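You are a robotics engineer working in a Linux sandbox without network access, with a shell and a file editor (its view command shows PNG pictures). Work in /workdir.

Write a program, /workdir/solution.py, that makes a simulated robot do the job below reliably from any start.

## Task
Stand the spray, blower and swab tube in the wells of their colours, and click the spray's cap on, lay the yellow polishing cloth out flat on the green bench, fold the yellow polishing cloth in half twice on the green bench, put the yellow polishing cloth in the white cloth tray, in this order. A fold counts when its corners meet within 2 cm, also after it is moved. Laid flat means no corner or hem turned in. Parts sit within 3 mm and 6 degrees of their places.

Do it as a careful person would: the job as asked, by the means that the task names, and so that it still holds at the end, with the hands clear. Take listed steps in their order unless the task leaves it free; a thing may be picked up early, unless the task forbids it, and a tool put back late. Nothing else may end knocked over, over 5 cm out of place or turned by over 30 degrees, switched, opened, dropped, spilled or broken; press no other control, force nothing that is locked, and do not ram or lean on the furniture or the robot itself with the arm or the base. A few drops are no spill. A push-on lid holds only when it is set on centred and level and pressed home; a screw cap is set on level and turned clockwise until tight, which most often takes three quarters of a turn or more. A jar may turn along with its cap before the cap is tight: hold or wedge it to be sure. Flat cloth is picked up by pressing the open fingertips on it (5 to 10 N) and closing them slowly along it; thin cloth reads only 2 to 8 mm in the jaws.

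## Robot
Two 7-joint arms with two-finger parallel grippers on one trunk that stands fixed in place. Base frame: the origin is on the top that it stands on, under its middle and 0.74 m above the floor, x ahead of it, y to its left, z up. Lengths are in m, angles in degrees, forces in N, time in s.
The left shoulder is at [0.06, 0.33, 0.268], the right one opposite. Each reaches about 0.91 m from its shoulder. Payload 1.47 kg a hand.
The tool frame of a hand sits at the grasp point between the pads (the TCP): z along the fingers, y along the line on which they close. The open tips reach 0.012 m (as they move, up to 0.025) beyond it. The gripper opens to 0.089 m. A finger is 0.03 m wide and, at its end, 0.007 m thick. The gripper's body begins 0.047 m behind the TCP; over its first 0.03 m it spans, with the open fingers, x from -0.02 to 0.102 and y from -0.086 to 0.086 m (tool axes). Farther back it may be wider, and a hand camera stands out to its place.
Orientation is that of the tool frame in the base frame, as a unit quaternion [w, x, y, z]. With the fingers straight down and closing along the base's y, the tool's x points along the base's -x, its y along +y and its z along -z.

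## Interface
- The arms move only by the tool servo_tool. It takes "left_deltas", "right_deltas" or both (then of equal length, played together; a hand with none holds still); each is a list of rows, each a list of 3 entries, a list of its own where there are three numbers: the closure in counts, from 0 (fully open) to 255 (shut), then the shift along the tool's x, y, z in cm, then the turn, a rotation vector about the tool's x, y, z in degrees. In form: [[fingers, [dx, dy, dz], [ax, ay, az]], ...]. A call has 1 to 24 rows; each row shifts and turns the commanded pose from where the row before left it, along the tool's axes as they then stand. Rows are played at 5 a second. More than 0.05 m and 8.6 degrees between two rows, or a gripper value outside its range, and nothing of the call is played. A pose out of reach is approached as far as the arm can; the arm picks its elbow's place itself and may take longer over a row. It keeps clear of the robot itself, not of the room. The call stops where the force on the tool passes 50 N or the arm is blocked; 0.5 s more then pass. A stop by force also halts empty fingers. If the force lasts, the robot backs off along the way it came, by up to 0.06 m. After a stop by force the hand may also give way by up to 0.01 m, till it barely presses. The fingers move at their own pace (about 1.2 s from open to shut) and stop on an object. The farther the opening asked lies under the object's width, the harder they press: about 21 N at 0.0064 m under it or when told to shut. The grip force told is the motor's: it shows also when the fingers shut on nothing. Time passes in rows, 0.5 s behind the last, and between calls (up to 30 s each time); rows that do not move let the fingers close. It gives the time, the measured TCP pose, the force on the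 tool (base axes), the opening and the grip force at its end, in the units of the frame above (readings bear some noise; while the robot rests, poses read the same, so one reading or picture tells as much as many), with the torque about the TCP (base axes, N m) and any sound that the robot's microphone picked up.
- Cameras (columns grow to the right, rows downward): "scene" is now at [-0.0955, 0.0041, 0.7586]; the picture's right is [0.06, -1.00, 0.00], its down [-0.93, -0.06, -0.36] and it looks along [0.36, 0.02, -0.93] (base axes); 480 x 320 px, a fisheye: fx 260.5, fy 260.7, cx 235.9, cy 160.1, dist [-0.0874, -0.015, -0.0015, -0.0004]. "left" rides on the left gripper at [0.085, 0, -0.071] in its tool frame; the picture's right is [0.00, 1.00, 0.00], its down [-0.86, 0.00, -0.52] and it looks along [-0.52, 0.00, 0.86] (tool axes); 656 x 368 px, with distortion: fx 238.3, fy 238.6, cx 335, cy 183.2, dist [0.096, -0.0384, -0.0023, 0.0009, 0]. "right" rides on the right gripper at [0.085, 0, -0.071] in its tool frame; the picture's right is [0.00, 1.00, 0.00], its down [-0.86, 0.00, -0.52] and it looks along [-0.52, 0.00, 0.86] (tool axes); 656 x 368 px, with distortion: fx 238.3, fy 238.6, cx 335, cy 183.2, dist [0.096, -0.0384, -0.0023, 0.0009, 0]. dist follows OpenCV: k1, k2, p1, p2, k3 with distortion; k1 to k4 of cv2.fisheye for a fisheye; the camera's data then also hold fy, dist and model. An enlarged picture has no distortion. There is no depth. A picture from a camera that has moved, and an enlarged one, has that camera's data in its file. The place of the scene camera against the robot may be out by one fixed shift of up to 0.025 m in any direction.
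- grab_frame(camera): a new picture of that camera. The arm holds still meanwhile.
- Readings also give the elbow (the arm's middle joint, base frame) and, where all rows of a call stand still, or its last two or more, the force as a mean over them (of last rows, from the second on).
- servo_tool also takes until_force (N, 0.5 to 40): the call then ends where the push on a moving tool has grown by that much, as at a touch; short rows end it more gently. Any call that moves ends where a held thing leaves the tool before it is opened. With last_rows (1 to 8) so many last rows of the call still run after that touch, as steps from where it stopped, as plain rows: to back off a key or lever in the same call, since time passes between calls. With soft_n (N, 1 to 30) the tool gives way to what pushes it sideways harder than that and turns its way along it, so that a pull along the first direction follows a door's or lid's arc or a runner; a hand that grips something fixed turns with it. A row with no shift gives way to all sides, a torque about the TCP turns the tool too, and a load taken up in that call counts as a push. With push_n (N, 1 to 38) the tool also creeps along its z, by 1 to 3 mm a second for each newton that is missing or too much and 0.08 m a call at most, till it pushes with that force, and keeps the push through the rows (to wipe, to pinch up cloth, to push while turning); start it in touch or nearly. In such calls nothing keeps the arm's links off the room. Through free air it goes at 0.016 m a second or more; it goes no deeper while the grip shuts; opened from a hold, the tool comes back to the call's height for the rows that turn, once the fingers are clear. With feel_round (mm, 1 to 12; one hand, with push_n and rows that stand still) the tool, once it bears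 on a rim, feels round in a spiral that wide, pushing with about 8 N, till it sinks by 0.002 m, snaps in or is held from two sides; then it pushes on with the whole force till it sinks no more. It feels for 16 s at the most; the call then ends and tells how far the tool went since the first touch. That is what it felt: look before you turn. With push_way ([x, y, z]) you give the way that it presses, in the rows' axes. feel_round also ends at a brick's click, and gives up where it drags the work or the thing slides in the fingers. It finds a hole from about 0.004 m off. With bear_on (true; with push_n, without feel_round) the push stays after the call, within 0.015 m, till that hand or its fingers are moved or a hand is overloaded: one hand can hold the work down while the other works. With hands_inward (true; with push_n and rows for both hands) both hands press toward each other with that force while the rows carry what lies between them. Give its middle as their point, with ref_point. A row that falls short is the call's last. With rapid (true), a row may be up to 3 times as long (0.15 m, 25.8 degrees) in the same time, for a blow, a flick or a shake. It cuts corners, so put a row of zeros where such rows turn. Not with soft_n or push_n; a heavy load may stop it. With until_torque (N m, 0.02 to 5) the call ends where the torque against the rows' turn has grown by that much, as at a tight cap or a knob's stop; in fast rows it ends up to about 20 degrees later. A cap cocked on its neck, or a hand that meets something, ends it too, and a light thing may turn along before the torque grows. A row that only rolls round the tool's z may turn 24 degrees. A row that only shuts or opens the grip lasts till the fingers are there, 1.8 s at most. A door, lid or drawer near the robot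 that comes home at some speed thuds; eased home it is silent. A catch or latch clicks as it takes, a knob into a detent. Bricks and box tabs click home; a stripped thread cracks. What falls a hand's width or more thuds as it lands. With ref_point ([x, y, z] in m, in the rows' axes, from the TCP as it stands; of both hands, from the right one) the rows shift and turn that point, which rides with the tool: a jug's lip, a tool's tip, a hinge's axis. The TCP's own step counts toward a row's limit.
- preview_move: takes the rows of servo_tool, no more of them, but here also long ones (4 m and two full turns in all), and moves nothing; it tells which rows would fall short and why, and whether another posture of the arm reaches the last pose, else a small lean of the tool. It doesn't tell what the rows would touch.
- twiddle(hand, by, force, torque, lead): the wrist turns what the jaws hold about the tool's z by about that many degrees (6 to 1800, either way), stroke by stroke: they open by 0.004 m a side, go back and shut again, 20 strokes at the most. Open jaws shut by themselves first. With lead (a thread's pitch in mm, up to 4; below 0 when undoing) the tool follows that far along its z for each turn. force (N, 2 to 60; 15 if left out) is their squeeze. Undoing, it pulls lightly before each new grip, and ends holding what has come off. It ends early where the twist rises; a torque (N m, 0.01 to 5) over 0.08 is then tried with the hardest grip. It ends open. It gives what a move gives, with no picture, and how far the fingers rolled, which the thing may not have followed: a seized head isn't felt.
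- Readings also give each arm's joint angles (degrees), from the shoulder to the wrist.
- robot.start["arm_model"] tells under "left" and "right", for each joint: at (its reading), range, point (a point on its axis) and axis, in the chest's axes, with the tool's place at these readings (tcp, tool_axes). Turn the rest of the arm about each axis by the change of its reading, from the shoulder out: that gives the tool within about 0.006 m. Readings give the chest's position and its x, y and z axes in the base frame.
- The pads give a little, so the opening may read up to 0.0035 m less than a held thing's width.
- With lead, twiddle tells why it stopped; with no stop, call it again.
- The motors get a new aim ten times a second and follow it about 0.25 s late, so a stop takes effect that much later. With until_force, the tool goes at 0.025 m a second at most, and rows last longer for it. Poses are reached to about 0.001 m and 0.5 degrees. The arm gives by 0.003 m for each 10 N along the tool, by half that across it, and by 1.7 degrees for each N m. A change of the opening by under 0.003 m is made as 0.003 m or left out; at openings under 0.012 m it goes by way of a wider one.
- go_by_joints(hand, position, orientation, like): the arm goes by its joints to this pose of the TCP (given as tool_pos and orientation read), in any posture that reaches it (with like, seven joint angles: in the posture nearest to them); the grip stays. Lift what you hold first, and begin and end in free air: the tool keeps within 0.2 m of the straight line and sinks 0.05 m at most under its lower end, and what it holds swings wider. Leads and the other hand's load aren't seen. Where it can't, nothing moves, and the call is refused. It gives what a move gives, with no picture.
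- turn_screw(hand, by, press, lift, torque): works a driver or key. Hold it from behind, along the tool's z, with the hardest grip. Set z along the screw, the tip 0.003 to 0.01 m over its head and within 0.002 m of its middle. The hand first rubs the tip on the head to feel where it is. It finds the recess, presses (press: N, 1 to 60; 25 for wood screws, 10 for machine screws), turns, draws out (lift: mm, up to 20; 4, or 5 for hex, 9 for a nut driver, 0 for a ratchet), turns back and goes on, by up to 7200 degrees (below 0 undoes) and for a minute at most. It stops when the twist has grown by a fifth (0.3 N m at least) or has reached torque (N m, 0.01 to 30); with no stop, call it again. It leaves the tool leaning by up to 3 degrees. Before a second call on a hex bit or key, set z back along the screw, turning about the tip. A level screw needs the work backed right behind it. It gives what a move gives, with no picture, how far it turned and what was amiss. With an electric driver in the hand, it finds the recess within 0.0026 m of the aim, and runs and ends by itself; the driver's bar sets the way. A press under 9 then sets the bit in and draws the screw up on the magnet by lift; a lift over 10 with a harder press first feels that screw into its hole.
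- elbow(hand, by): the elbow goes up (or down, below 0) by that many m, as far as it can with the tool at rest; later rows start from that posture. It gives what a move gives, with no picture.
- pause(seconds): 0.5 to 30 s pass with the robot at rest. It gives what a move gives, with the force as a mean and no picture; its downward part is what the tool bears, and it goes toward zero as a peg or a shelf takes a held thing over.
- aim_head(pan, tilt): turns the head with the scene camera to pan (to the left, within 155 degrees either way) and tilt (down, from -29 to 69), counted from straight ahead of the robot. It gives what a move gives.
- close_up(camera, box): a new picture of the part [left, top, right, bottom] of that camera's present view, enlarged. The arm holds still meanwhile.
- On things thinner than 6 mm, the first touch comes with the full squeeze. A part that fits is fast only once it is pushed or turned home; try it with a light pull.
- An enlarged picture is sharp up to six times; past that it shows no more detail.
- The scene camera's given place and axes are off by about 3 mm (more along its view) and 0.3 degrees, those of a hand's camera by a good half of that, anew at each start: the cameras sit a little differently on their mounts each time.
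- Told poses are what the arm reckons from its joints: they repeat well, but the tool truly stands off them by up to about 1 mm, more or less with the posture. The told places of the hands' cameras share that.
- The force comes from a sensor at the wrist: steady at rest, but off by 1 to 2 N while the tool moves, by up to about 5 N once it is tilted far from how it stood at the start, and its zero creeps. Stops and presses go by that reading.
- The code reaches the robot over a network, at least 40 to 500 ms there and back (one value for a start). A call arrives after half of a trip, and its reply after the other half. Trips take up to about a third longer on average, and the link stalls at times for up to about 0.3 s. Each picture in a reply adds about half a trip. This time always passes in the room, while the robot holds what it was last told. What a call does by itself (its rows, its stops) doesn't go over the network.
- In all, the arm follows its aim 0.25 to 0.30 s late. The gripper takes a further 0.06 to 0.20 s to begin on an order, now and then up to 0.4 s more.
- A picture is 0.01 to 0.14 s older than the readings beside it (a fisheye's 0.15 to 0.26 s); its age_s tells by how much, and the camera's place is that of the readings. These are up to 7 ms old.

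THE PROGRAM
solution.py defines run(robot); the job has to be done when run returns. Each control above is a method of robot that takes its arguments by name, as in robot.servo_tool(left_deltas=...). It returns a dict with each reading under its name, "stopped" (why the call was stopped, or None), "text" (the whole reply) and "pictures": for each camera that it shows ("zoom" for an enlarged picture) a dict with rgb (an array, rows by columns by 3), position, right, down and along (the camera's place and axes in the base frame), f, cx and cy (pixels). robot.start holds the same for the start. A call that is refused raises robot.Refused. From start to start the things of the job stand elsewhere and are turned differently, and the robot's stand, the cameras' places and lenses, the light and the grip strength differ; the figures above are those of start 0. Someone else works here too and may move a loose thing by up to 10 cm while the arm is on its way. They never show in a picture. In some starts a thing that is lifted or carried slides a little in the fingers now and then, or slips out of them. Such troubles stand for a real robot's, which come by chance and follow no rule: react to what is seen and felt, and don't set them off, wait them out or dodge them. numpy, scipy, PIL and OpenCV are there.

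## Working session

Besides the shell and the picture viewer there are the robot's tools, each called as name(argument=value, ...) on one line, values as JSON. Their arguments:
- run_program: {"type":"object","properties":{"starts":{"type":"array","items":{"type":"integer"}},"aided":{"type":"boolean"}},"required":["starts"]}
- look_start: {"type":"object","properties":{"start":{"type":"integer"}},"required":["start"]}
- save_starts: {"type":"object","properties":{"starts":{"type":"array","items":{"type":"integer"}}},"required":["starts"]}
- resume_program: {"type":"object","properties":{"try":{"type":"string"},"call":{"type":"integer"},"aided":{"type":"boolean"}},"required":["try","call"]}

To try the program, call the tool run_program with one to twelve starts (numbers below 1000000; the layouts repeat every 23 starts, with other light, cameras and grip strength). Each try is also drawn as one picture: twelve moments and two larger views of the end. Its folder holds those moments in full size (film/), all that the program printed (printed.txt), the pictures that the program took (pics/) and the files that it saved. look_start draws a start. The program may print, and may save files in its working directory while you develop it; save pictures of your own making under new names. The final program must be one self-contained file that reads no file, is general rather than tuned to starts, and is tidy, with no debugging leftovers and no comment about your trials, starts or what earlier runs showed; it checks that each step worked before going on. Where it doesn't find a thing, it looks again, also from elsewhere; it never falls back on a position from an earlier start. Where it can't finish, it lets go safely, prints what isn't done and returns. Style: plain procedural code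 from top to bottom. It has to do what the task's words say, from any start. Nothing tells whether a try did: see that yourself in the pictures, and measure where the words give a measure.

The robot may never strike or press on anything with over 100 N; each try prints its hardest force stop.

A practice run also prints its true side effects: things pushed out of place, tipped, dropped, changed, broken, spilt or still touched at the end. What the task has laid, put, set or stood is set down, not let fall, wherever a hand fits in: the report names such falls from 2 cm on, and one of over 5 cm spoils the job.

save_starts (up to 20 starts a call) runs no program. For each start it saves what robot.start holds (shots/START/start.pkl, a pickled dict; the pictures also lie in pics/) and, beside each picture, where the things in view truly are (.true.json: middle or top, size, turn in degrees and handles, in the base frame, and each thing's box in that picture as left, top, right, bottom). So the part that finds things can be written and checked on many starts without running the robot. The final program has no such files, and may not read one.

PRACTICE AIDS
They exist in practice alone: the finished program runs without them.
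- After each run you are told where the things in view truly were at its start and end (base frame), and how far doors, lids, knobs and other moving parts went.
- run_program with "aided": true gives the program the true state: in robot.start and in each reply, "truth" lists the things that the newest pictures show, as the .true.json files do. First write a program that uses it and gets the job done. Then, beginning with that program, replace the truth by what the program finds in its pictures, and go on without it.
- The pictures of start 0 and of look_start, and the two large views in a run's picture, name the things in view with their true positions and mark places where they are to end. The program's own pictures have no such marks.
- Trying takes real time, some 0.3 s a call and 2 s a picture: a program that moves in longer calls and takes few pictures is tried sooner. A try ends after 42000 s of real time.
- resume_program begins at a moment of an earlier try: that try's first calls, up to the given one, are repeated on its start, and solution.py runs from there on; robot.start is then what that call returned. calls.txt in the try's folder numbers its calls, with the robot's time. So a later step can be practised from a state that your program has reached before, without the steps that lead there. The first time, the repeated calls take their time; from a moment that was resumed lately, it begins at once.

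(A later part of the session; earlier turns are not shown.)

```bash
cd /workdir; cat src/e_cloth.py
```

```text
# ---------------------------------------------------------------- seeing the cloth

CLOTH = (0.29, 0.37)   # its short and its long side
THICKNESS = 0.001
CELL = 0.002           # the spacing of the points of its outline


def free_area():
    """The limits (near, far, right, left) of the bench's clear part, beside the tray and the rack."""
    top = cv2.morphologyEx(np.uint8(state["bench"]), cv2.MORPH_OPEN, np.ones((7, 7)))
    grid = bench_grid(0.005)
    beside = max(tray_parts(*state["tray"])[0][1][:, 1].max(), *(well[1] + 0.035 for well in state["wells"].values()))
    return 0.13, grid[top.sum(1) > 20, 0, 0].max(), beside, grid[0, top.sum(0) > 20, 1].max()


def cloth_outline(picture, z=0.003):
    """Evenly spaced points around the cloth, counterclockwise, or None."""
    grid = bench_grid(CELL)
    _, far, _, left = free_area()
    yellow = sample(picture["colour"]["yellow"], project(picture, grid + z * UP)) > 0.45
    yellow &= (grid[..., 0] < far + 0.05) & (grid[..., 1] < left + 0.01) & (grid[..., 1] > state["tray"][1] - 0.2)
    borders, _ = cv2.findContours(cv2.morphologyEx(np.uint8(yellow), cv2.MORPH_OPEN, np.ones((3, 3))),
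                                  cv2.RETR_EXTERNAL, cv2.CHAIN_APPROX_NONE)
    border = max(borders, key=cv2.contourArea, default=None)
    if border is None or cv2.contourArea(border) * CELL**2 < 0.006:
        return None
    points = ndimage.gaussian_filter1d(grid[border[:, 0, 1], border[:, 0, 0]], 1, axis=0, mode="wrap")
    points = points if area_of(points) > 0 else points[::-1]
    way = np.cumsum(norm(points - np.roll(points, 1, 0)))
    return np.transpose([np.interp(np.arange(0, way[-1], CELL), way, values, period=way[-1]) for values in points.T])


def area_of(points):
    return np.cross(points, np.roll(points, -1, 0))[:, 2].sum() / 2


def look_at_cloth(*first):
    """The cloth's outline as seen from above; first are lookouts to try before the usual ones."""
    for hand, pose in first + (("left", (vec(0.48, 0.16, 0.42), downward(0, 5))),
                               ("right", (vec(0.40, -0.12, 0.40), downward(60, 15))),
                               ("left", (vec(0.42, 0.10, 0.30), downward(-30, -15)))):
        points = cloth_outline(look_from(hand, pose))
        if points is not None:
            sharper = cloth_outline(close_up(hand, points, 20))
            return points if sharper is None else sharper
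    raise Trouble("the cloth was not found")


def corner_near(picture, guess, u, v, z=0.003):
    """The corner within 4 cm of a guess whose hems run off along u and v, or None."""
    steps = np.arange(-0.04, 0.1, 0.001)
    grid = at_height(guess, z) + steps[:, None, None] * u + steps[:, None] * v
    yellow, bench = (sample(picture["colour"][name], project(picture, grid)) for name in ("yellow", "bench"))
    bench = np.maximum(bench, grid[..., 0] > free_area()[1])
    borders = [np.maximum(np.gradient(yellow, axis=axis), 0) * ndimage.maximum_filter(bench, 11) for axis in (0, 1)]
    runs = [np.cumsum(ndimage.gaussian_filter1d(border, 2, axis), 1 - axis) for axis, border in enumerate(borders)]
    hems = np.array([runs[0][:80, 50:130] - runs[0][:80, 5:85], runs[1][50:130, :80] - runs[1][5:85, :80]])
    best = np.unravel_index(np.argmax(np.sqrt(np.maximum(hems, 0)).sum(0)), (80, 80))
    return at_height(grid[best], 0) if hems[:, best[0], best[1]].min() > 1.2 else None


def line_through(points):
    """The middle and the direction of a run of points, and how far they stray from that line."""
    middle = points.mean(0)
    way = np.linalg.svd(points - middle, full_matrices=False)[2][0]
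    return middle, way * np.sign(way @ (points[-1] - points[0])), np.std((points - middle) @ cross(UP, way))


def find_tips(points):
    """The jutting spots of an outline, each with the ways of its two edges and how much it is like a true corner."""
    ahead, behind = np.roll(points, -8, 0) - points, points - np.roll(points, 8, 0)
    bend = np.degrees(np.arctan2(np.cross(behind, ahead)[:, 2], (behind * ahead).sum(1)))
    tips = []
    for index in np.flatnonzero((bend > 35) & (bend == ndimage.maximum_filter1d(bend, 19, mode="wrap"))):
        (_, onward, stray_a), (_, back, stray_b) = (
            line_through(points.take(index + way * np.arange(3, 19), 0, mode="wrap")) for way in (1, -1))
        angle = angle_about(UP, onward, back) % 360
        worth = (ramp(-abs(angle - 88), -50, -12) * (0.4 + 0.6 * ramp(bend[index], 45, 75))
                 * (0.5 + 0.5 * ramp(-max(stray_a, stray_b), -0.002, -0.0006)))
        tips.append(dict(index=index, point=points[index], onward=onward, back=back, angle=angle, worth=worth))
    return tips


def fit_rectangle(points):
    """The corners of the four-sided figure whose sides follow the outline best, counterclockwise."""
    corners = np.c_[cv2.boxPoints(cv2.minAreaRect(np.float32(points[:, :2]))), np.zeros(4)]
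    corners = corners if area_of(corners) > 0 else corners[::-1]
    sides = []
    for a, b in zip(corners, np.roll(corners, -1, 0)):
        along, inward = (points - a) @ (b - a) / norm(b - a) ** 2, (points - a) @ cross(UP, unit(b - a))
        run = points[(np.abs(along - 0.5) < 0.42) & (inward < 0.045)]
        if len(run) < 10:
            return corners
        sides.append(line_through(run[np.argsort(run @ (b - a))]))
    return np.array([a + u * cross(b - a, v)[2] / cross(u, v)[2]
                     for (a, u, _), (b, v, _) in zip(sides[-1:] + sides, sides)])


def shape_of(points):
    """The corners of the outline's rectangle, its sides' lengths, and how far the outline strays from it."""
    corners = fit_rectangle(points)
    polygon = np.float32(corners[:, :2])
    stray = max(abs(cv2.pointPolygonTest(polygon, point[:2].tolist(), True)) for point in points)
    missing = max(norm(points - corner).min() for corner in corners)
    return corners, norm(np.roll(corners, -1, 0) - corners), max(stray, missing)


def unevenness(points, sides=CLOTH):
    """How far an outline is from a rectangle with these sides."""
    _, found, stray = shape_of(points)
    return max(stray, np.abs(np.sort(found) - np.repeat(sides, 2)).max())


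def hems_of(corners):
    """The sides of a rectangle, each as a pair of tips."""
    tips = [dict(point=corners[k], onward=unit(corners[k - 3] - corners[k]), back=unit(corners[k - 1] - corners[k]))
            for k in range(4)]
    return list(zip(tips, tips[1:] + tips))


# ---------------------------------------------------------------- holding the cloth

PINCH = 0.036          # the opening with which flat cloth is pinched
OFF_HEM = 0.044        # how far inside a hem the inner finger stands then, so that the outer one bears on the hem
OFF_TIP = 0.037        # how far from a corner a hem is pinched to spread the cloth
OFF_CORNER = 0.025     # and to fold it
LOWER_LAG = 0.21       # how far the lower hem trails the hands when half of the cloth has been laid


def tips_of(hand):
    return pose_of(hand)[0] + FINGER_REACH * pose_of(hand)[1][:, 2]


def tips_at(point, axes):
    """The pose in which the shut fingertips are over a point, their lowest edge at its height."""
    return point - FINGER_REACH * axes[:, 2] + (0.015 * abs(axes[2, 0]) + 0.007 * abs(axes[2, 1])) * UP, axes


def pinned(tip, axes, width, toward):
    """The pose in which one fingertip is at a point, and the other lies width away on the side of toward."""
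    return tip - finger_reach(width) * axes[:, 2] + width / 2 * np.sign(axes[:, 1] @ toward) * axes[:, 1], axes


def leaning(hand, tips, yaw):
    """The pose with the fingertips at a point, the fingers as nearly straight down as the arm's reach allows."""
    out = at_height(tips - shoulder(hand), 0)
    reach = np.clip(norm(out), 0.235 + 0.42 * tips[2], 0.07 + np.sqrt(0.615**2 - tips[2] ** 2))
    lean = np.degrees(np.arcsin(np.clip((reach - norm(out)) / 0.247, -0.9, 0.9)))
    return tips_at(tips, turn(cross(UP, unit(out)), lean) @ downward(yaw))


def arm_spheres(hand, pose):
    _, elbow, wrist = posture(hand, pose)
    links = np.vstack([np.linspace(shoulder(hand), elbow, 4), np.linspace(elbow, wrist, 6)])
    return np.vstack([hand_spheres(pose, PINCH), np.c_[links, np.full(len(links), 0.055)]])


def is_clear(waypoints):
    """Whether the hands can go through waypoints in easy postures, clear of each other and of the bench's things."""
    posts = bench_posts()
    if any(clearance(hand, [point[hand] for point in waypoints], PINCH, posts) < 0.004 for hand in waypoints[0]):
        return False
    for point in waypoints if len(waypoints[0]) == 2 else []:
        a, b = (arm_spheres(hand, point[hand]) for hand in HANDS)
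        if (norm(a[:, None, :3] - b[:, :3]) - a[:, None, 3] - b[:, 3]).min() < 0.012:
            return False
    return True


def poses_at(grips, middle, yaw, half):
    """The poses of hands that hold the cloth on a line; grips tells each hand's end of it and its own turn from it."""
    return {hand: leaning(hand, middle + end * half * heading(yaw), yaw + own) for hand, (end, own) in grips.items()}


def through(grips, stations):
    """Waypoints through stations (middle, yaw, half), close enough together to follow their curve."""
    waypoints = []
    for a, b in zip(stations, stations[1:]):
        swept = wrap(b[1] - a[1])
        count = 1 + int(max(norm(b[0] - a[0]) / 0.07, abs(swept) / 15))
        waypoints += [poses_at(grips, a[0] + share * (b[0] - a[0]), a[1] + share * swept, a[2] + share * (b[2] - a[2]))
                      for share in np.arange(count) / count]
    return waypoints + [poses_at(grips, *stations[-1])]


def landing(hem, way):
    """The points through which the fingertips bring a held hem down on a point, facing the yaw way."""
    profile = ((0.03, 0.04), (-0.005, 0.022), (-0.004, 0.013), (0, 0.005))
    return [hem - (OFF_HEM + behind) * heading(way) + z * UP for behind, z in profile]


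def laying(grips, half, way, length, hem):
    """The waypoints that draw hanging cloth along the yaw way till its held hem lies at a point, or None.

    Its lower edge is first swept flat over the bench, lest it roll under."""
    near, _, right, _ = free_area()
    hang = length - OFF_HEM
    for run_up in (0.1, 0.07, 0.04, 0.01, -0.02):
        profile = ((run_up + 0.04, hang + 0.022), (run_up + 0.02, hang + 0.005), (0.2 * run_up - 0.03, hang - 0.04))
        points = [hem - (length + behind) * heading(way) + z * UP for behind, z in profile] + landing(hem, way)
        waypoints = through(grips, [(point, way + 90, half) for point in points])
        if points[0][0] > near + 0.02 and points[0][1] > right + half and is_clear(waypoints):
            return waypoints
    return None


def lower_hem():
    """The middle of the place for the lower hem: along x, up to the far edge, where the left hand can get under it."""
    _, far, right, _ = free_area()
    return vec(far - 0.018 - CLOTH[1] / 2, max(right + 0.08, far - 0.555), 0)


def laying_half(grips, half, way, back):
    """The waypoints that sweep the lower half of the hanging cloth onto the bench, underside up, and then turn back
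    over it through the points back; or None."""
    hang = CLOTH[0] - OFF_HEM
    profile = ((-0.08, hang + 0.02), (0.075, hang - 0.03), (LOWER_LAG, 0.09))
    points = [lower_hem() - ahead * heading(way) + z * UP for ahead, z in profile] + back
    waypoints = through(grips, [(point, way + 90, half) for point in points])
    return waypoints if is_clear(waypoints) else None


def lifting(grips, middle, yaw, half, hung, way):
    """The waypoints that lift a held edge to the point hung, turned to face along the yaw way."""
    return through(grips, [(at_height(middle, 0.3 * hung[2]), yaw, half),
                           (at_height(middle, min(hung[2], 0.24)), yaw, half), (hung, way + 90, half)])


def plan_hold(spots, way, hung, lay, halves=()):
    """How hands can pinch their spots, hang the cloth at the point hung and lay it down facing the yaw way, or None.

    A spot is (point, way of the held edge, end of that edge); lay(grips, half, way) plans the laying."""
    (first, edge, _), (last, _, _) = (pick(spots.values(), key=lambda spot: spot[2]) for pick in (min, max))
    middle, yaw, half = (first + last) / 2, yaw_of(last - first if len(spots) == 2 else edge), norm(last - first) / 2
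    for turns in itertools.product((0, 180), repeat=len(spots)):
        grips = {hand: (spots[hand][2], own) for hand, own in zip(spots, turns)}
        poses = {hand: pinned(point + 0.003 * UP, downward(yaw_of(edge) + grips[hand][1]), PINCH, cross(edge, UP))
                 for hand, (point, edge, _) in spots.items()}
        lift = lifting(grips, middle, yaw, half, hung, way)
        if is_clear([poses] + lift) and all(lay(grips, max(half, wide), way) for wide in halves or [half]):
            return dict(spots=spots, poses=poses, grips=grips, lift=lift, hung=hung, half=half, way=way, lay=lay)
    return None


def first_plan(plans):
    plan = next(filter(None, plans), None)
    if plan is None:
        raise Trouble("there is no room to take the cloth")
    return plan


def has_cloth(hands):
    return all(reading(hand, "width") > THICKNESS for hand in hands)


def aloft(hand, pose):
    return leaning(hand, at_height(pose[0], TRAVEL_Z - 0.02), yaw_of(pose[1][:, 0]))


def hover_over(poses):
    """Brings the hands to travel height over these poses."""
    for count, hand in enumerate(sorted(poses)):
        (swing if count else send_alone)(hand, aloft(hand, poses[hand]))


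def touch_down(hand, pose):
    """Brings the shut fingertips down to a pose."""
    hover_over({hand: pose})
    state["opening"][hand] = 0
    move({hand: shifted(pose, 0.03 * UP)})
    glide({hand: pose}, step=0.007)


def pinch(hand, point, out, yaw, width=PINCH):
    """Pins the cloth at a point with one finger, and sweeps the other up to it from the side of out.

    Returns whether it has taken cloth."""
    def pose(opening, z):
        return pinned(at_height(point, z), downward(yaw), opening, out)
    state["opening"][hand] = width
    move({hand: pose(width, 0.04)}, step=0.03)
    set_opening([hand], width)
    glide({hand: pose(width, 0.012)}, {hand: pose(width, 0.003)}, step=0.007)
    play({hand: [pose_of(hand)] * 4}, push_n=7, bear_on=True)
    z, openings = pose_of(hand)[0][2] - pose(width, 0)[0][2], np.r_[np.linspace(width, 0.012, 9), [0] * 4]
    play({hand: [pose(opening, z) for opening in openings]}, openings, push_n=7)
    if reading(hand, "width") > 1.8 * THICKNESS:
        return True
    let_go([hand], out)
    return False


def draw(waypoints, step=0.025):
    """Carries the cloth through waypoints, and makes sure that the hands still have it."""
    raise_elbows(waypoints[0])
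    move(*waypoints, step=step)
    if not has_cloth(waypoints[0]):
        raise Trouble("the cloth slipped from the fingers")


def inward(hand, hands):
    """The way from a hand to the middle of these hands."""
    return unit(at_height(np.mean([tips_of(other) for other in hands], 0) - tips_of(hand), 0))


def let_go(hands, way, opening=PINCH + 0.003):
    """Draws the leading fingers away; where the hands are level and low, pressed down so that they smooth the pinch out.

    Then lifts the hands a little, nearer together lest the cloth cling to them."""
    widths = np.r_[[0] * 3, np.linspace(0.012, opening, 9), [opening] * 2]
    for hand in hands:
        tips, axes = tips_of(hand), pose_of(hand)[1]
        press = dict(push_n=5) if tips[2] < 0.01 and abs(axes[2, 1]) < 0.02 else {}
        play({hand: [shifted(pinned(tips, axes, width, way), (not press) * width * abs(axes[2, 1]) * UP)
                     for width in widths]}, widths, **press)
    glide({hand: shifted(pose_of(hand), 0.005 * UP) for hand in hands},
          {hand: shifted(pose_of(hand), 0.012 * inward(hand, hands) + 0.035 * UP) for hand in hands}, step=0.01)


def lift_off(hands):
    """Takes the empty hands up to travel height, and feels whether the cloth still ties them together."""
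    for _ in range(3):
        set_opening(hands, 0.05)
        raise_elbows(hands)
        closer = {hand: 0.015 * inward(hand, hands) for hand in hands}
        glide({hand: aloft(hand, shifted(pose_of(hand), closer[hand])) for hand in hands})
        if len(hands) == 1 or not glide({hand: shifted(pose_of(hand), -3 * closer[hand]) for hand in hands},
                                        step=0.01, until_force=5):
            return
        glide({hand: shifted(pose_of(hand), 3 * closer[hand] - 0.12 * UP) for hand in hands}, step=0.02)
    raise Trouble("the cloth clings to the fingers")


def set_down(hands):
    """Lowers whatever cloth the hands still hold to the bench, and lets go."""
    near, far, right, left = free_area()
    holding = [hand for hand in hands if has_cloth([hand]) and state["opening"][hand] == 0]
    if holding:
        middle = np.mean([tips_of(hand) for hand in holding], 0)
        shift = np.clip(middle, (near + 0.2, right + 0.1, 0.012), (far - 0.15, left - 0.2, 0.012)) - middle
        shift *= 1 if middle[2] > 0.05 else UP
        glide({hand: leaning(hand, tips_of(hand) + shift + 0.01 * inward(hand, holding), yaw_of(pose_of(hand)[1][:, 0]))
               for hand in holding}, step=0.03)
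    let_go(hands, np.zeros(3))
    lift_off(hands)


def stretch(grips, middle, yaw, half):
    """Draws the hands apart till the cloth between them is taut. Returns half their distance."""
    apart = [poses_at(grips, middle, yaw, wider) for wider in np.linspace(half, 0.235, 8)]
    if not glide(*apart, step=0.01, until_force=2.5):
        raise Trouble("the cloth slipped from the fingers")
    return norm(tips_of("left") - tips_of("right")) / 2


# ---------------------------------------------------------------- spreading the cloth

def corner_pinch(tip, end, inset=OFF_TIP):
    """Where to pinch a tip at the first (-1) or the last (1) end of a hem, and that hem's counterclockwise way."""
    hem = tip["onward"] if end < 0 else -tip["back"]
    return tip["point"] - end * inset * hem + OFF_HEM * cross(UP, hem), hem, end


def rank_pairs(points, released):
    """Pairs of tips in counterclockwise order, with first those most likely to be the two ends of one hem."""
    ranked = []
    for a, b in itertools.permutations(find_tips(points), 2):
        chord = b["point"] - a["point"]
        run = points.take(range(a["index"], b["index"] + len(points) * (b["index"] < a["index"])), 0, mode="wrap")
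        if norm(chord) > 0.23 and len(run) < 0.56 * len(points):
            straight = ramp(-np.abs((run - a["point"]) @ cross(UP, unit(chord))).max(), -0.06, -0.015)
            side = max(ramp(-abs(norm(chord) - length + 0.008), -0.05, -0.015) for length in CLOTH)
            again = sum(any(norm(tip["point"] - spot) < 0.09 for spot in released) for tip in (a, b))
            ranked.append((a["worth"] + b["worth"] + side * (0.4 + 0.6 * straight) + 2 * min(norm(chord), 0.42)
                           - (0, 0.2, 0.9)[again], a, b))
    ranked.sort(key=lambda pair: -pair[0])
    return [(a, b) for worth, a, b in ranked if worth > max(1.3, ranked[0][0] - 0.7)]


def spreading(grips, half, way):
    """The waypoints that lay the whole cloth down along the yaw way, or None."""
    _, far, right, left = free_area()
    width = 2 * (half + OFF_TIP)
    length = np.interp(width, (0.1, 0.3, 0.35, 0.4, 0.46), (0.43, CLOTH[1], CLOTH[0], CLOTH[0], 0.24))
    middle = vec(far - 0.03 - (max(width, 0.32) if way % 180 else length) / 2, (right + left) / 2 - 0.01, 0)
    return laying(grips, half, way, length, middle + length / 2 * heading(way))


def spread_plans(points, released):
    """Ways to take the cloth, the best first: by two tips, else by one, which draws it out for the next round.

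    It is always laid down with the outer fingers leading, so that its hem is not left turned in."""
    _, _, right, left = free_area()
    hung = vec(0.4, (right + left) / 2 - 0.04, 0.34)
    hems = hems_of(fit_rectangle(points)) if area_of(points) > 0.8 * CLOTH[0] * CLOTH[1] else []
    for a, b in rank_pairs(points, released) + hems:
        options = [({"right": corner_pinch(a, -1), "left": corner_pinch(b, 1)}, 0),
                   ({"left": corner_pinch(a, -1), "right": corner_pinch(b, 1)}, 180)]
        for spots, way in options[::1 if a["point"][1] < b["point"][1] else -1]:
            yield plan_hold(spots, way, hung, spreading, [side / 2 - OFF_TIP for side in CLOTH])
    tips = sorted(find_tips(points), key=lambda tip: -tip["worth"] - 4 * norm(tip["point"] - points.mean(0)))
    for (hand, way), tip, end in itertools.product((("left", 90), ("right", 0), ("right", -90)), tips, (-1, 1)):
        yield plan_hold({hand: corner_pinch(tip, end)}, way, hung + 0.1 * UP, spreading)


def long_hem_plans(points, inset, lay):
    """Ways to take the flat cloth by both ends of a long hem, and to hang it over the place for the lower hem."""
    hems = sorted(hems_of(fit_rectangle(points)), key=lambda hem: -norm(hem[0]["point"] - hem[1]["point"]))[:2]
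    hems.sort(key=lambda hem: -hem[0]["onward"] @ [1, -1, 0])
    for (a, b), (first, last) in itertools.product(hems, (HANDS, HANDS[::-1])):
        spots = {first: corner_pinch(a, -1, inset), last: corner_pinch(b, 1, inset)}
        yield plan_hold(spots, -90, lower_hem() + [0, -0.05, CLOTH[0]], lay)


def turning_over(grips, half, way):
    """The waypoints that lay the lower half underside up and leave its hem bare, to be taken next; or None."""
    return laying_half(grips, half, way, landing(lower_hem() - 0.1 * heading(way), way))


def hang_and_lay(plan):
    """Carries out a plan to take the cloth up and lay it down. Returns where the hands let it go."""
    grips, way, half = plan["grips"], plan["way"], plan["half"]
    hover_over(plan["poses"])
    for hand, (point, hem, _) in plan["spots"].items():
        out, yaw = cross(hem, UP), yaw_of(hem) + grips[hand][1]
        if not (pinch(hand, point, out, yaw) or pinch(hand, point + 0.008 * out, out, yaw, PINCH + 0.006)):
            raise Trouble("the fingers missed the cloth")
    draw(plan["lift"])
    half = half and stretch(grips, plan["hung"], way + 90, half)
    draw(first_plan(plan["lay"](grips, half + more, way) for more in (0, 0.002, 0.004)))
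    released = [at_height(tips_of(hand), 0) for hand in grips]
    let_go(grips, heading(way))
    lift_off(grips)
    return released


def dog_ears(points):
    """The corners that the outline of nearly flat cloth falls short of, each with by how much."""
    shortfalls = [(tip, norm(points - tip["point"]).min()) for tip, _ in hems_of(fit_rectangle(points))]
    return [(tip, short) for tip, short in shortfalls if short > 0.0085 and unevenness(points) < 0.03]


def stroke_out(tip, short):
    """Pins the cloth inside a dog-ear with one finger, and strokes it open with the other; so it is if it lies on top."""
    out, depth = -unit(tip["onward"] + tip["back"]), 2 * short + 0.018
    for hand, own in itertools.product(HANDS, (90, -90)):
        pose = tips_at(tip["point"] - depth * out + 0.004 * UP, downward(yaw_of(out) + own))
        if is_clear([{hand: shifted(pose, depth * out)}, {hand: pose}, {hand: aloft(hand, pose)}]):
            touch_down(hand, pose)
            let_go([hand], out, depth + 0.004)
            return


def spread_cloth():
    """Lays the cloth out flat, and turns it over where something stays turned under. Returns its outline."""
    released, near_misses = [], 0
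    for count in range(20):
        points = look_at_cloth()
        if dog_ears(points):
            for tip, short in dog_ears(points):
                stroke_out(tip, short)
            points = look_at_cloth()
        if unevenness(points) < (0.011 if count < 10 else 0.014) and not dog_ears(points):
            return points
        near_misses = near_misses + 1 if unevenness(points) < 0.03 else 0
        turns = long_hem_plans(points, OFF_TIP, turning_over) if dog_ears(points) or near_misses > 3 else []
        plan = first_plan(itertools.chain(turns, spread_plans(points, released)))
        try:
            released = hang_and_lay(plan)
        except Trouble:
            released = [point for point, _, _ in plan["spots"].values()]
            set_down(plan["grips"])
    raise Trouble("the cloth could not be laid out flat")
```

```bash
cd /workdir; cat src/f_fold.py src/z_main.py; cat dev/clothlog.py dev/hooks.py; cat dev/sum.sh dev/cl.sh dev/build.sh
```

```text
# ---------------------------------------------------------------- the first fold

def take_corner(hand, spot, own):
    """Looks at a corner of the flat cloth from close by, and scoops up its hem beside it."""
    point, hem, end = spot
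    out = cross(hem, UP)
    for _ in range(3):
        move({hand: leaning(hand, at_height(point, 0.09), yaw_of(hem) + own)})
        guess = point + end * OFF_CORNER * hem + OFF_HEM * out
        corner = corner_near(photograph(hand), guess, -end * hem, -out)
        if corner is None or norm(at_height(corner - guess, 0)) > 0.025:
            raise Trouble("the cloth's corner is not where it was")
        if pinch(hand, point + at_height(corner - guess, 0), out, yaw_of(hem) + own):
            return
    raise Trouble("the fingers missed the cloth")


def laying_over(grips, half, middle, yaw):
    """The waypoints that bring the held hem down on the lower hem, which runs through middle along yaw."""
    points = [middle - 0.1 * heading(yaw - 90) + 0.075 * UP] + landing(middle + 0.002 * heading(yaw - 90), yaw - 90)
    return through(grips, [(point, yaw, half) for point in points])


def turning_back(grips, half, way):
    """The waypoints that lay the lower half and stop where its corners are in sight, or None."""
    back = [lower_hem() - ahead * heading(way) + z * UP for ahead, z in ((0.15, 0.087), (0.1, 0.075))]
    return laying_half(grips, half, way, back) if is_clear(laying_over(grips, half, lower_hem(), way + 90)) else None


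def fold_lengthwise(points):
    """Hangs the flat cloth by a long hem, lays its lower half on the bench, and lays the upper half back over that."""
    plan = first_plan(long_hem_plans(points, OFF_CORNER, turning_back))
    grips, way = plan["grips"], plan["way"]
    hover_over(plan["poses"])
    for hand, (_, own) in grips.items():
        take_corner(hand, plan["spots"][hand], own)
    first, last = (tips_of(hand) for hand in grips)
    half = max(norm(last - first) / 2 - 0.001, CLOTH[1] / 2 - OFF_CORNER - 0.004)
    draw(lifting(grips, (first + last) / 2, yaw_of(last - first), half, plan["hung"], way))
    draw(first_plan([turning_back(grips, half, way)]))
    along = heading(way + 90)
    first, last = (corner_near(photograph(hand), lower_hem() + end * (half + OFF_CORNER) * along, -end * along,
                               -heading(way), 0.002) for hand, (end, _) in grips.items())
    if first is None or last is None or abs(norm(last - first) - CLOTH[1]) > 0.025:
        raise Trouble("the cloth's lower half did not lie flat")
    draw(laying_over(grips, half, (first + last) / 2, yaw_of(last - first)), step=0.015)
    let_go(grips, heading(yaw_of(last - first) - 90))
    lift_off(grips)


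# ---------------------------------------------------------------- the second fold

OVERHANG = 0.019       # how far the strip is slid over the bench's edge, to be taken by its faces
OFF_SIDE = 0.07        # how far from its open corner the strip's end is taken
IN_JAWS = 0.011        # and how far from that end


def check_folded(points, layers):
    if unevenness(points, (CLOTH[0] / 2 + 0.003, 2 * CLOTH[1] / layers + 0.004)) > 0.016:
        raise Trouble("the cloth's corners do not meet")


def look_at_folded(layers):
    """The corners of the folded cloth, counterclockwise from the near open one. Makes sure that it is neat."""
    points = look_at_cloth(("left", (lower_hem() + [0.12, 0.07, 0.3], downward(0, 10))))
    check_folded(points, layers)
    corners = fit_rectangle(points)
    return np.roll(corners, -np.argmin(corners @ [1, 1, 0]), 0) * [1, 1, 0]


def bench_edge(picture, y):
    """Where the bench's far edge is in x, as a picture shows it on both sides of y."""
    x, across = np.meshgrid(free_area()[1] + np.arange(-0.03, 0.03, 0.0005), y + np.linspace(-0.2, 0.2, 41))
    bench = sample(picture["colour"]["bench"], project(picture, np.stack([x, across, 0 * x], -1)))
    clear = (bench[:, :20].min(1) > 0.5) & (bench[:, -20:].max(1) < 0.5)
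    if clear.sum() < 3:
        raise Trouble("the bench's edge was not found")
    return x[0, 0] + 0.0005 * np.median((bench[clear] > 0.3).sum(1))


def slide(corners, distance, inside):
    """Slides the folded cloth along its first crease, by a fingertip that far inside it."""
    along = unit(corners[2] - corners[3])
    spot = (corners[2] - (0.025 + max(distance, 0.02)) * along if distance > 0 else corners[3] + 0.07 * along)
    pose = tips_at(spot - inside * cross(UP, along) + 0.004 * UP, downward(yaw_of(along) - 90))
    touch_down("left", pose)
    play({"left": [shifted(pose, share * distance * along) for share in np.r_[0, 0, np.linspace(0, 1, 11)]]}, push_n=3)
    glide({"left": shifted(pose_of("left"), 0.04 * UP)}, step=0.02)


def end_pose(tip, along, lean, width=0):
    """The pose in which the left hand leans out along the strip, with its far fingertip at a point."""
    return pinned(tip, turn(cross(UP, along), lean) @ downward(yaw_of(along) - 90), width, -along)


def end_route(origin, along, stations):
    """Waypoints for a held end through stations (ahead of origin, height, lean), leaning less where reach is short."""
    return [{"left": first_plan(pose for pose in (end_pose(origin + ahead * along + z * UP, along, less)
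                                                  for less in range(lean, -60, -3))
                                if all(posture("left", shifted(pose, more * along)) for more in (0, 0.01)))}
            for ahead, z, lean in stations]


def far_end(corners):
    """The spot of the folded cloth's far end that is to be taken, its way along, and how far it overhangs the edge."""
    along = unit(corners[1] - corners[0] + corners[2] - corners[3])
    end = corners[1] + OFF_SIDE * unit(corners[2] - corners[1])
    return end - IN_JAWS * along, along, (end[0] - state["edge"]) / along[0]


def left_at_edge(corners):
    """Whether cloth still lies at the bench's edge, now that the end has been lifted."""
    x, y = np.meshgrid(state["edge"] + np.arange(-0.01, 0.025, 0.002), np.linspace(corners[1][1], corners[2][1], 40))
    picture = photograph("left")
    return (sample(picture["colour"]["yellow"], project(picture, np.stack([x, y, 0 * x], -1))) > 0.45).mean() > 0.12


def clamp_end(corners, layers):
    """Raises a finger under the overhanging far end, shuts the other on it and lifts. Returns whether all layers came."""
    spot, along, _ = far_end(corners)

    def path(lean):
        deep = 0.007 - 0.086 * np.sin(np.radians(lean))
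        return [{"left": end_pose(spot + out * along + z * UP, along, lean, 0.086)}
                for out, z in ((0.031, 0.03), (0.031, deep), (0.002, deep), (0, -0.008), (0, 0.002))]
    lean = first_plan(lean for lean in (25, 22, 19, 16) if all(posture("left", way["left"]) for way in path(lean)))
    hover_over(path(lean)[0])
    state["opening"]["left"] = 0.086
    move(path(lean)[0])
    move(path(lean)[1], step=0.012)
    move(*path(lean)[2:], step=0.005)
    widths = np.r_[np.linspace(0.086, 0.036, 5), np.linspace(0.032, 0.012, 6), [0] * 4]
    heights = np.interp(widths, (0.012, 0.034, 0.086), (0.009, 0.004, 0.002))
    play({"left": [end_pose(spot + z * UP, along, lean, width) for z, width in zip(heights, widths)]}, widths)
    if 0.1 < reading("left", "width") / THICKNESS - layers < 3.5:
        move(*end_route(spot, along, ((-0.01, 0.035, 20), (-0.045, 0.07, 15))), step=0.02)
        if not left_at_edge(corners):
            return True
        move(*end_route(spot, along, ((-0.01, 0.035, 20), (0, 0.006, 25))), step=0.015)
    let_go(["left"], along)
    return False


def take_end(corners, layers):
    """Slides the folded cloth over the bench's edge and takes all layers of that end. Returns the cloth's corners."""
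    state["edge"] = bench_edge(photograph("left"), corners[1][1])
    for _ in range(7):
        short = OVERHANG - far_end(corners)[2]
        if abs(short) > 0.004:
            slide(corners, short + 0.001, 0.012 if layers == 2 else CLOTH[0] / 4)
        elif clamp_end(corners, layers):
            return corners
        corners = look_at_folded(layers)
    raise Trouble("the folded cloth's end could not be taken")


def fold_crosswise(corners):
    """Hangs the strip by its far end, draws the other end up over the bench's edge, and lays the held end on that.

    So all four corners come to lie by the edge, where the packet can be taken by them."""
    spot, _, _ = far_end(take_end(corners, 2))
    origin, along, hang = vec(state["edge"], spot[1], 0), heading(0), CLOTH[1] - IN_JAWS - 0.003
    lag = hang - 0.005
    draw(end_route(origin, along, (
        (-0.06, 0.11, 10), (-0.15, 0.28, 0), (-0.15, hang + 0.03, 0), (0.04, hang + 0.025, 0), (0.04, hang - 0.04, 0),
        (-0.03, hang - 0.055, 0), (-0.15, 0.22, -10), (0.07 - lag, 0.09, -15), (0.02 - lag, 0.05, -15), (-lag, 0.05, -15),
        (0.04 - lag, 0.075, -10), (-0.22, 0.088, 0), (-0.12, 0.075, 12), (-0.07, 0.055, 20))))
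    corner = corner_near(photograph("left"), origin + [-0.007, -OFF_SIDE, 0], -along, cross(UP, along))
    if corner is None or norm(corner - origin - [-0.007, -OFF_SIDE, 0]) > 0.036:
        raise Trouble("the strip's lower half did not lie well")
    draw(end_route(corner + [-IN_JAWS - 0.002, OFF_SIDE, 0], along, ((-0.014, 0.04, 22), (0.002, 0.024, 25), (0, 0.008, 25))),
         step=0.015)
    let_go(["left"], along)


# ---------------------------------------------------------------- stowing the cloth

def look_at_tray():
    """Finds the tray anew. Returns the outline of the cloth, where that is in view."""
    x, y, _ = state["tray"]
    picture = look_from("right", (vec(x + 0.07, y, 0.26), downward(0, 5)))
    tray = find_tray(picture)
    state["tray"] = state["tray"] if tray is None else tray
    return cloth_outline(picture, TRAY_FLOOR + 0.004)


def stow_cloth(corners):
    """Takes the packet by the end where its corners are, so that they stay together, and lays it in the tray."""
    corners = take_end(corners, 4)
    start, along, _ = far_end(corners)
    hang = ((start - corners) @ along).max()
    x, y, yaw = state["tray"]
    way = heading(wrap(2 * yaw) / 2)
    goal = vec(x, y, TRAY_FLOOR) + turn(UP, yaw_of(way) - yaw_of(along)) @ (start - corners.mean(0) - 0.01 * along)
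    draw(end_route(start, along, ((-0.06, 0.14, 0), (-0.12, hang + 0.05, 0)))
         + end_route(goal, way, ((-hang, hang + 0.05, 0), (-hang, hang + 0.005, 0), (0.05 - hang, hang - 0.03, 0),
                                 (-0.04, 0.08, 10), (-0.003, 0.035, 20), (0, 0.007, 25))), step=0.02)
    let_go(["left"], way, 0.022)


def check_stowed():
    """Makes sure that the packet lies in the tray, and is still neat."""
    points = look_at_tray()
    x, y, yaw = state["tray"]
    if points is None or np.any(np.abs((points - [x, y, 0]) @ turn(UP, yaw))[:, :2] > TRAY_HALF[:2]):
        raise Trouble("the cloth does not lie in the tray")
    check_folded(points, 4)


# ---------------------------------------------------------------- the job

def let_go_safely():
    """Sets down whatever the hands hold."""
    for hand in HANDS:
        if state["opening"][hand] == 0 and reading(hand, "width") > 0.009:
            position, axes = pose_of(hand)
            glide({hand: (at_height(position, FINGER_REACH), axes)}, step=0.005, until_force=4)
            set_opening([hand], min(reading(hand, "width") + 0.014, OPEN))
    holding = [hand for hand in HANDS if state["opening"][hand] == 0 and has_cloth([hand])]
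    if holding:
        set_down(holding)


def attempt(step, *arguments):
    """Runs a step. Returns what went wrong, or None."""
    try:
        step(*arguments)
        return None
    except Trouble as trouble:
        if step is not let_go_safely:
            attempt(let_go_safely)
        return str(trouble)


def do_cloth():
    fold_lengthwise(spread_cloth())
    fold_crosswise(look_at_folded(2))
    look_at_tray()
    stow_cloth(look_at_folded(4))
    check_stowed()


def clear_hand(hand):
    rise(hand)
    swing(hand, parking(hand))


def run(robot):
    state.update(robot=robot, pose={}, mount={}, bench_colour={}, things={}, done=[], wells=None, tray=None,
                 bench=False, heard="", doubts=[], opening=dict.fromkeys(HANDS, OPEN))
    take_readings(robot.start)
    undone = {"the job": attempt(survey_bench)}
    if not undone["the job"]:
        for name in 2 * list(THINGS):
            if name not in state["done"] and (name != "cap" or "spray" in state["done"]):
                undone[f"putting the {name} in its place"] = attempt(put_home, name)
        if "spray" not in state["done"]:
            undone["putting the cap in its place"] = "the spray is not in its well"
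        for _ in range(5):
            undone["folding and stowing the cloth"] = attempt(do_cloth)
            if not undone["folding and stowing the cloth"]:
                break
    for hand in HANDS:
        undone[f"taking the {hand} hand clear"] = attempt(clear_hand, hand)
    for step, reason in undone.items():
        if reason:
            print(f"Not done: {step}, as {reason}.")
    for doubt in state["doubts"]:
        print(f"Not sure: {doubt}.")
VIEWS=[]; LAST={}
def top_view(p,pts=None,tag=''):
    x,y=np.mgrid[.65:.05:-.002,.46:-.34:-.002]
    im=np.ascontiguousarray(sample(np.float32(p['rgb']),project(p,np.stack([x,y,0*x+.003],-1))).astype(np.uint8)[...,::-1])
    c=cloth_truth()
    if c:
        for i,k in enumerate(c['own_corners']): cv2.circle(im,UV(k),2,(255,0,0),-1); cv2.putText(im,f"{i}" + (f"^{k[2]*1000:.0f}" if k[2]>0.008 else ''),UV(k),0,.4,(255,0,0),1)
        tag+=f" open {c['lies_open']}"
    if pts is not None:
        for t in find_tips(pts): cv2.putText(im,f"{t['worth']*9.4:.0f}",tuple(np.add(UV(t['point']),(-8,12))),0,.35,(0,0,255),1)
    cv2.putText(im,tag,(2,12),0,.45,(255,255,255),1)
    VIEWS.append(im); save_views()
def UV(q): return (int((.46-q[1])*500),int((.65-q[0])*500))
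def save_views():
    v=VIEWS+[0*VIEWS[0]]*(-len(VIEWS)%5)
    cv2.imwrite('views.png',np.vstack([np.hstack(v[i:i+5]) for i in range(0,len(v),5)]))
_outline=cloth_outline
def cloth_outline(p,*a,**k):
    pts=_outline(p,*a,**k)
    if p['f']<300 and PHASE[0]!='stow': return pts
    top_view(p,pts,str(_n[0]))
    LAST.setdefault('shots',[]).append(dict(pic={k:v for k,v in p.items() if k not in('colour','blurred','smooth','light')},truth=cloth_truth(),pts=pts,call=_n[0]))
    pickle.dump(dict(shots=LAST['shots'],state={k:v for k,v in state.items() if k not in('robot','readings')}),open('out.pkl','wb'))
    return pts
_pinch=pinch
def pinch(h,q,out,*a,**k):
    if VIEWS: cv2.line(VIEWS[-1],UV(q),UV(q+out*.036),(0,0,0) if h=='left' else (255,0,255),2); save_views()
    return _pinch(h,q,out,*a,**k)
def reboot(robot,run):
    boot(robot); o=pickle.load(open(f'/workdir/runs/{run}/out.pkl','rb'))['state']
    for k in ('mount','bench_colour','things','wells','tray','bench','done'): state[k]=o[k]
def snap(name,p): cv2.imwrite(name+'.png',p['rgb'][...,::-1])
def rows(hand,items,**o):
    """items: (width, base-frame shift)"""
    R=pose_of(hand)[1]; state['opening'][hand]=items[-1][0]
    return command('servo_tool',**{hand+'_deltas':[[int(round(255*(1-w/OPEN))),(100*np.asarray(d,float)@R).tolist(),[0,0,0]] for w,d in items]},**o)
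def tipcam(hand,name):
    p=pose_of(hand); t=p[0]+p[1][:,2]*0.02; snap(name,close_up(hand,[t+p[1][:,1]*.07,t-p[1][:,1]*.07,t+[0,0,.02]],4))
def peek(hand,point,name,r=0.06):
    point=np.asarray(point,float); snap(name,close_up(hand,[point+[a*r,b*r,0] for a in(-1,1) for b in(-1,1)],2))
def over(hand,point,yaw,z=0.12):
    return leaning(hand,at_height(point,z),yaw)
def wrench(hand,tag):
    R=pose_of(hand)[1]; log(tag,hand,'z',round(pose_of(hand)[0][2],4),'F',np.round(reading(hand,'wrist_force')@R,1),'T',np.round(reading(hand,'torque')@R,3),'w',reading(hand,'width'),'tilt',np.degrees(R[2,:2]).round(2))
def press(hand,n,force,w=None):
    w=state['opening'][hand] if w is None else w
    return rows(hand,[(w,[0,0,0])]*n,push_n=force,bear_on=True)
def sceneshot(name,pts,r=0.03):
    s=command('grab_frame',camera='scene')['pictures']['scene']
    A=np.array([s['right'],s['down'],s['along']]); q=(np.asarray(pts,float)-s['position'])@A.T
    px=cv2.fisheye.distortPoints((q[:,:2]/q[:,2:])[None],np.array([[s['f'],0,s['cx']],[0,s['fy'],s['cy']],[0,0,1]]),np.array(s['dist'],float))[0]
    m=(px.min(0)+px.max(0))/2; h=max(np.ptp(px[:,0])/3,np.ptp(px[:,1])/2)/2+6; m=np.clip(m,[3*h,2*h],[480-3*h,320-2*h])
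    snap(name,command('close_up',camera='scene',box=[int(v) for v in (m[0]-3*h,m[1]-2*h,m[0]+3*h,m[1]+2*h)])['pictures']['zoom'])
def both(hands,widths,force,still=3):
    d={h+'_deltas':[[int(round(255*(1-state['opening'][h]/OPEN))),[0,0,0],[0,0,0]]]*still+[[int(round(255*(1-w/OPEN))),[0,0,0],[0,0,0]] for w in widths] for h in hands}
    for h in hands: state['opening'][h]=widths[-1]
    return command('servo_tool',**d,push_n=force)
def topshot(name,pts,hand='left'):
    c=np.mean(pts,0); look_from(hand,(vec(min(c[0]+.1,.56),c[1],0.3),downward(0,10)))
    snap(name,close_up(hand,pts,25))
def tip_pose(tips,yaw,tilt=0):
    R=downward(yaw,tilt); return np.asarray(tips,float)-FINGER_REACH*R[:,2]+UP*0.015*abs(np.sin(np.radians(tilt))),R
def shot(n,hands=HANDS):
    k=gaps(n); sceneshot(n,list(k)+[pose_of(h)[0] for h in hands])
def rel(path,ws): return [[int(round(255*(1-w/OPEN))),(100*a[1].T@(b[0]-a[0])).tolist(),Rotation.from_matrix(a[1].T@b[1]).as_rotvec(degrees=True).tolist()] for w,a,b in zip(ws[1:],path,path[1:])]
def send(hand,path,ws,**o):
    state['opening'][hand]=ws[-1]; return command('servo_tool',**{hand+'_deltas':rel(path,ws)},**o)
def K():
    TRUTH.pop('yellow polishing cloth',None); command('grab_frame',camera='scene'); c=cloth_truth()
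    return np.array(c['own_corners']) if c else np.zeros((4,3))
def mm(v): return (np.asarray(v)*1000).round().astype(int).tolist()
def gaps(tag):
    k=K(); log(tag,mm(k),'gaps',mm(norm(k-np.roll(k,-1,0))),mm(norm(k[:2]-k[2:])),'tips',[mm(tips_of(h)) for h in HANDS if tips_of(h)[2]<.06]); return k
def after(name,f):
    g=globals()[name]
    def w(*a,**k):
        r=g(*a,**k); f(r,*a); return r
    globals()[name]=w
def before(name,f):
    g=globals()[name]
    def w(*a,**k):
        f(*a); return g(*a,**k)
    globals()[name]=w
PHASE=['items']
def phase(n): return lambda *a:(PHASE.__setitem__(0,n),log('==',n))
def _cn(r,pic,guess,*a):
    c=cloth_truth()
    if c and r is not None:
        k=np.array(c['own_corners']); i=np.argsort(norm(k-r))[:2]; log('corner',mm((r-guess)[:2]),'truth-found',[mm(k[j]-r) for j in i if norm(k[j]-r)<.04])
    else: log('corner',r,guess)
after('corner_near',_cn)
after('pinch',lambda r,h,*a:log('pinch',h,reading(h,'width')))
after('stretch',lambda r,*a:log('stretch',round(2*(r+OFF_TIP)+.015,3)))
after('clamp_end',lambda r,*a:(log('clamp',r,reading('left','width')),gaps('clamped')))
after('slide',lambda r,c,d,i:gaps(f'slid {mm(d)}'))
def _shape(p,*a):
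    if p is None or (not a and PHASE[0]!='spread' and PHASE[0]!='stow'): return
    r=shape_of(p); c=cloth_truth(); k=np.array(c['own_corners']) if c else r[0]
    log('shape',mm(r[1]),mm(r[2]),'open',c and c['lies_open'],mm(r[0][:,:2]),'miss',mm([norm(p-q).min() for q in r[0]]),'off',mm([norm((k-q)[:,:2]).min() for q in r[0]]))
after('look_at_cloth',_shape); after('look_at_tray',_shape)
before('stroke_out',lambda t,s:log('STROKE',mm(t['point'][:2]),mm(s)))
before('hang_and_lay',lambda p:p['lay'] is turning_over and log('TURN'))
after('put_home',lambda r,n:log('home',n,true_place(n)))
after('attempt',lambda r,*a:r and log('TROUBLE',r))
import sys; before('set_down',lambda *a:log('set_down',a,sys.exc_info()[1]))
before('spread_cloth',phase('spread')); before('fold_lengthwise',phase('fold1')); before('fold_crosswise',phase('fold2')); before('stow_cloth',phase('stow'))
after('spread_cloth',lambda r:gaps('FLAT')); after('fold_lengthwise',lambda *a:gaps('FOLD1')); after('fold_crosswise',lambda *a:gaps('FOLD2')); after('stow_cloth',lambda *a:gaps('END'))
before('let_go',lambda *a:PHASE[0]=='fold1' and gaps('held'))
trace('transfer')
def _corners(r,layers):
    if layers==2 and PHASE[0]=='fold1':
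        for k in (0,1):
            p=close_up('left',[r[k]+[a*.035,b*.035+.015,0] for a in(-1,1) for b in(-1,1)],2)
            LAST.setdefault('corners',[]).append(dict(pic={a:v for a,v in p.items() if a not in('colour','blurred','smooth','light')},truth=cloth_truth(),corners=r,k=k))
        pickle.dump(LAST['corners'],open('corners.pkl','wb'))
after('look_at_folded',_corners)
def watch(x=None):
    x=free_area()[1] if x is None else x
    state['opening']['right']=OPEN; swing('right',(vec(x-.01,-.16,.24),downward(-90,-35))); move({'right':(vec(x,-.07,.075),downward(-90,-48))}); photograph('right')
def side(name,point=None,r=.035):
    t=tips_of('left') if point is None else point
    snap(name,close_up('right',[t+[a*r,0,b*r*.5+.005] for a in(-1,1) for b in(-1,1)],0))
after('left_at_edge',lambda r,*a:log('left_at_edge',r))
# usage: sum.sh runprefix   (very compact summary of full runs)
cd /workdir; for d in runs/$1_*; do echo "== $d $(tail -1 $d/log.txt | cut -d']' -f1) printed: $(cat $d/printed.txt | tr '\n' ' ' | cut -c1-200)"; python3 - $d <<'P'
import sys,re
out=[]
for l in open(sys.argv[1]+'/log.txt'):
    m=re.match(r'\[(\d+) \S+ \S+\] (.*)',l)
    if not m: continue
    n,t=m.groups(); t=t.replace(', ',',')
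    if t.startswith('shape'):
        q=re.match(r'shape (\[.*?\]) (\d+) open (\S+)',t); o=q[3]
        out.append(f"{n}:{o}" + (f"/{q[2]}" if o!='None' and (float(o)>.85) else ''))
    elif re.match('FLAT|FOLD|END',t):
        g=re.search(r'gaps (\[.*?\]) (\[.*?\])',t); out.append(f"\n {n} {t.split()[0]} {g[1]}{g[2]}")
    elif re.match('TROUBLE|set_down',t): out.append(f"\n {n} {t[:110]}")
    elif t.startswith('transfer') and 'False' in t: out.append(f"{n}:fail-{t[10:15]}")
    elif t.startswith('STOP') and 'touch' not in t: out.append(f"\n {n} {t[:100]}")
    elif re.match('STROKE|TURN',t): out.append(t.split()[0].lower())
    elif t.startswith('clamp False') or t.startswith('left_at_edge True'): out.append(f'{n}:{t}')
    elif t.startswith('pinch') and float(t.split()[-1])<.0018 or t.startswith("pinch") and float(t.split()[-1])>.03: out.append(f"{n}:miss")
print(' '+' '.join(out))
P
done
# usage: cl.sh rundir [pattern to drop]  (compact cloth log)
grep -v -E "STOP servo_tool touch|transfer|\] home |${2:-XXXX}" $1/log.txt | sed -E 's/ [0-9]+s [0-9]+r\]/]/; s/, /,/g' | cut -c1-190
cd /workdir; cat src/*.py dev/devlib.py "$@" > solution.py; python3 -m py_compile solution.py
```

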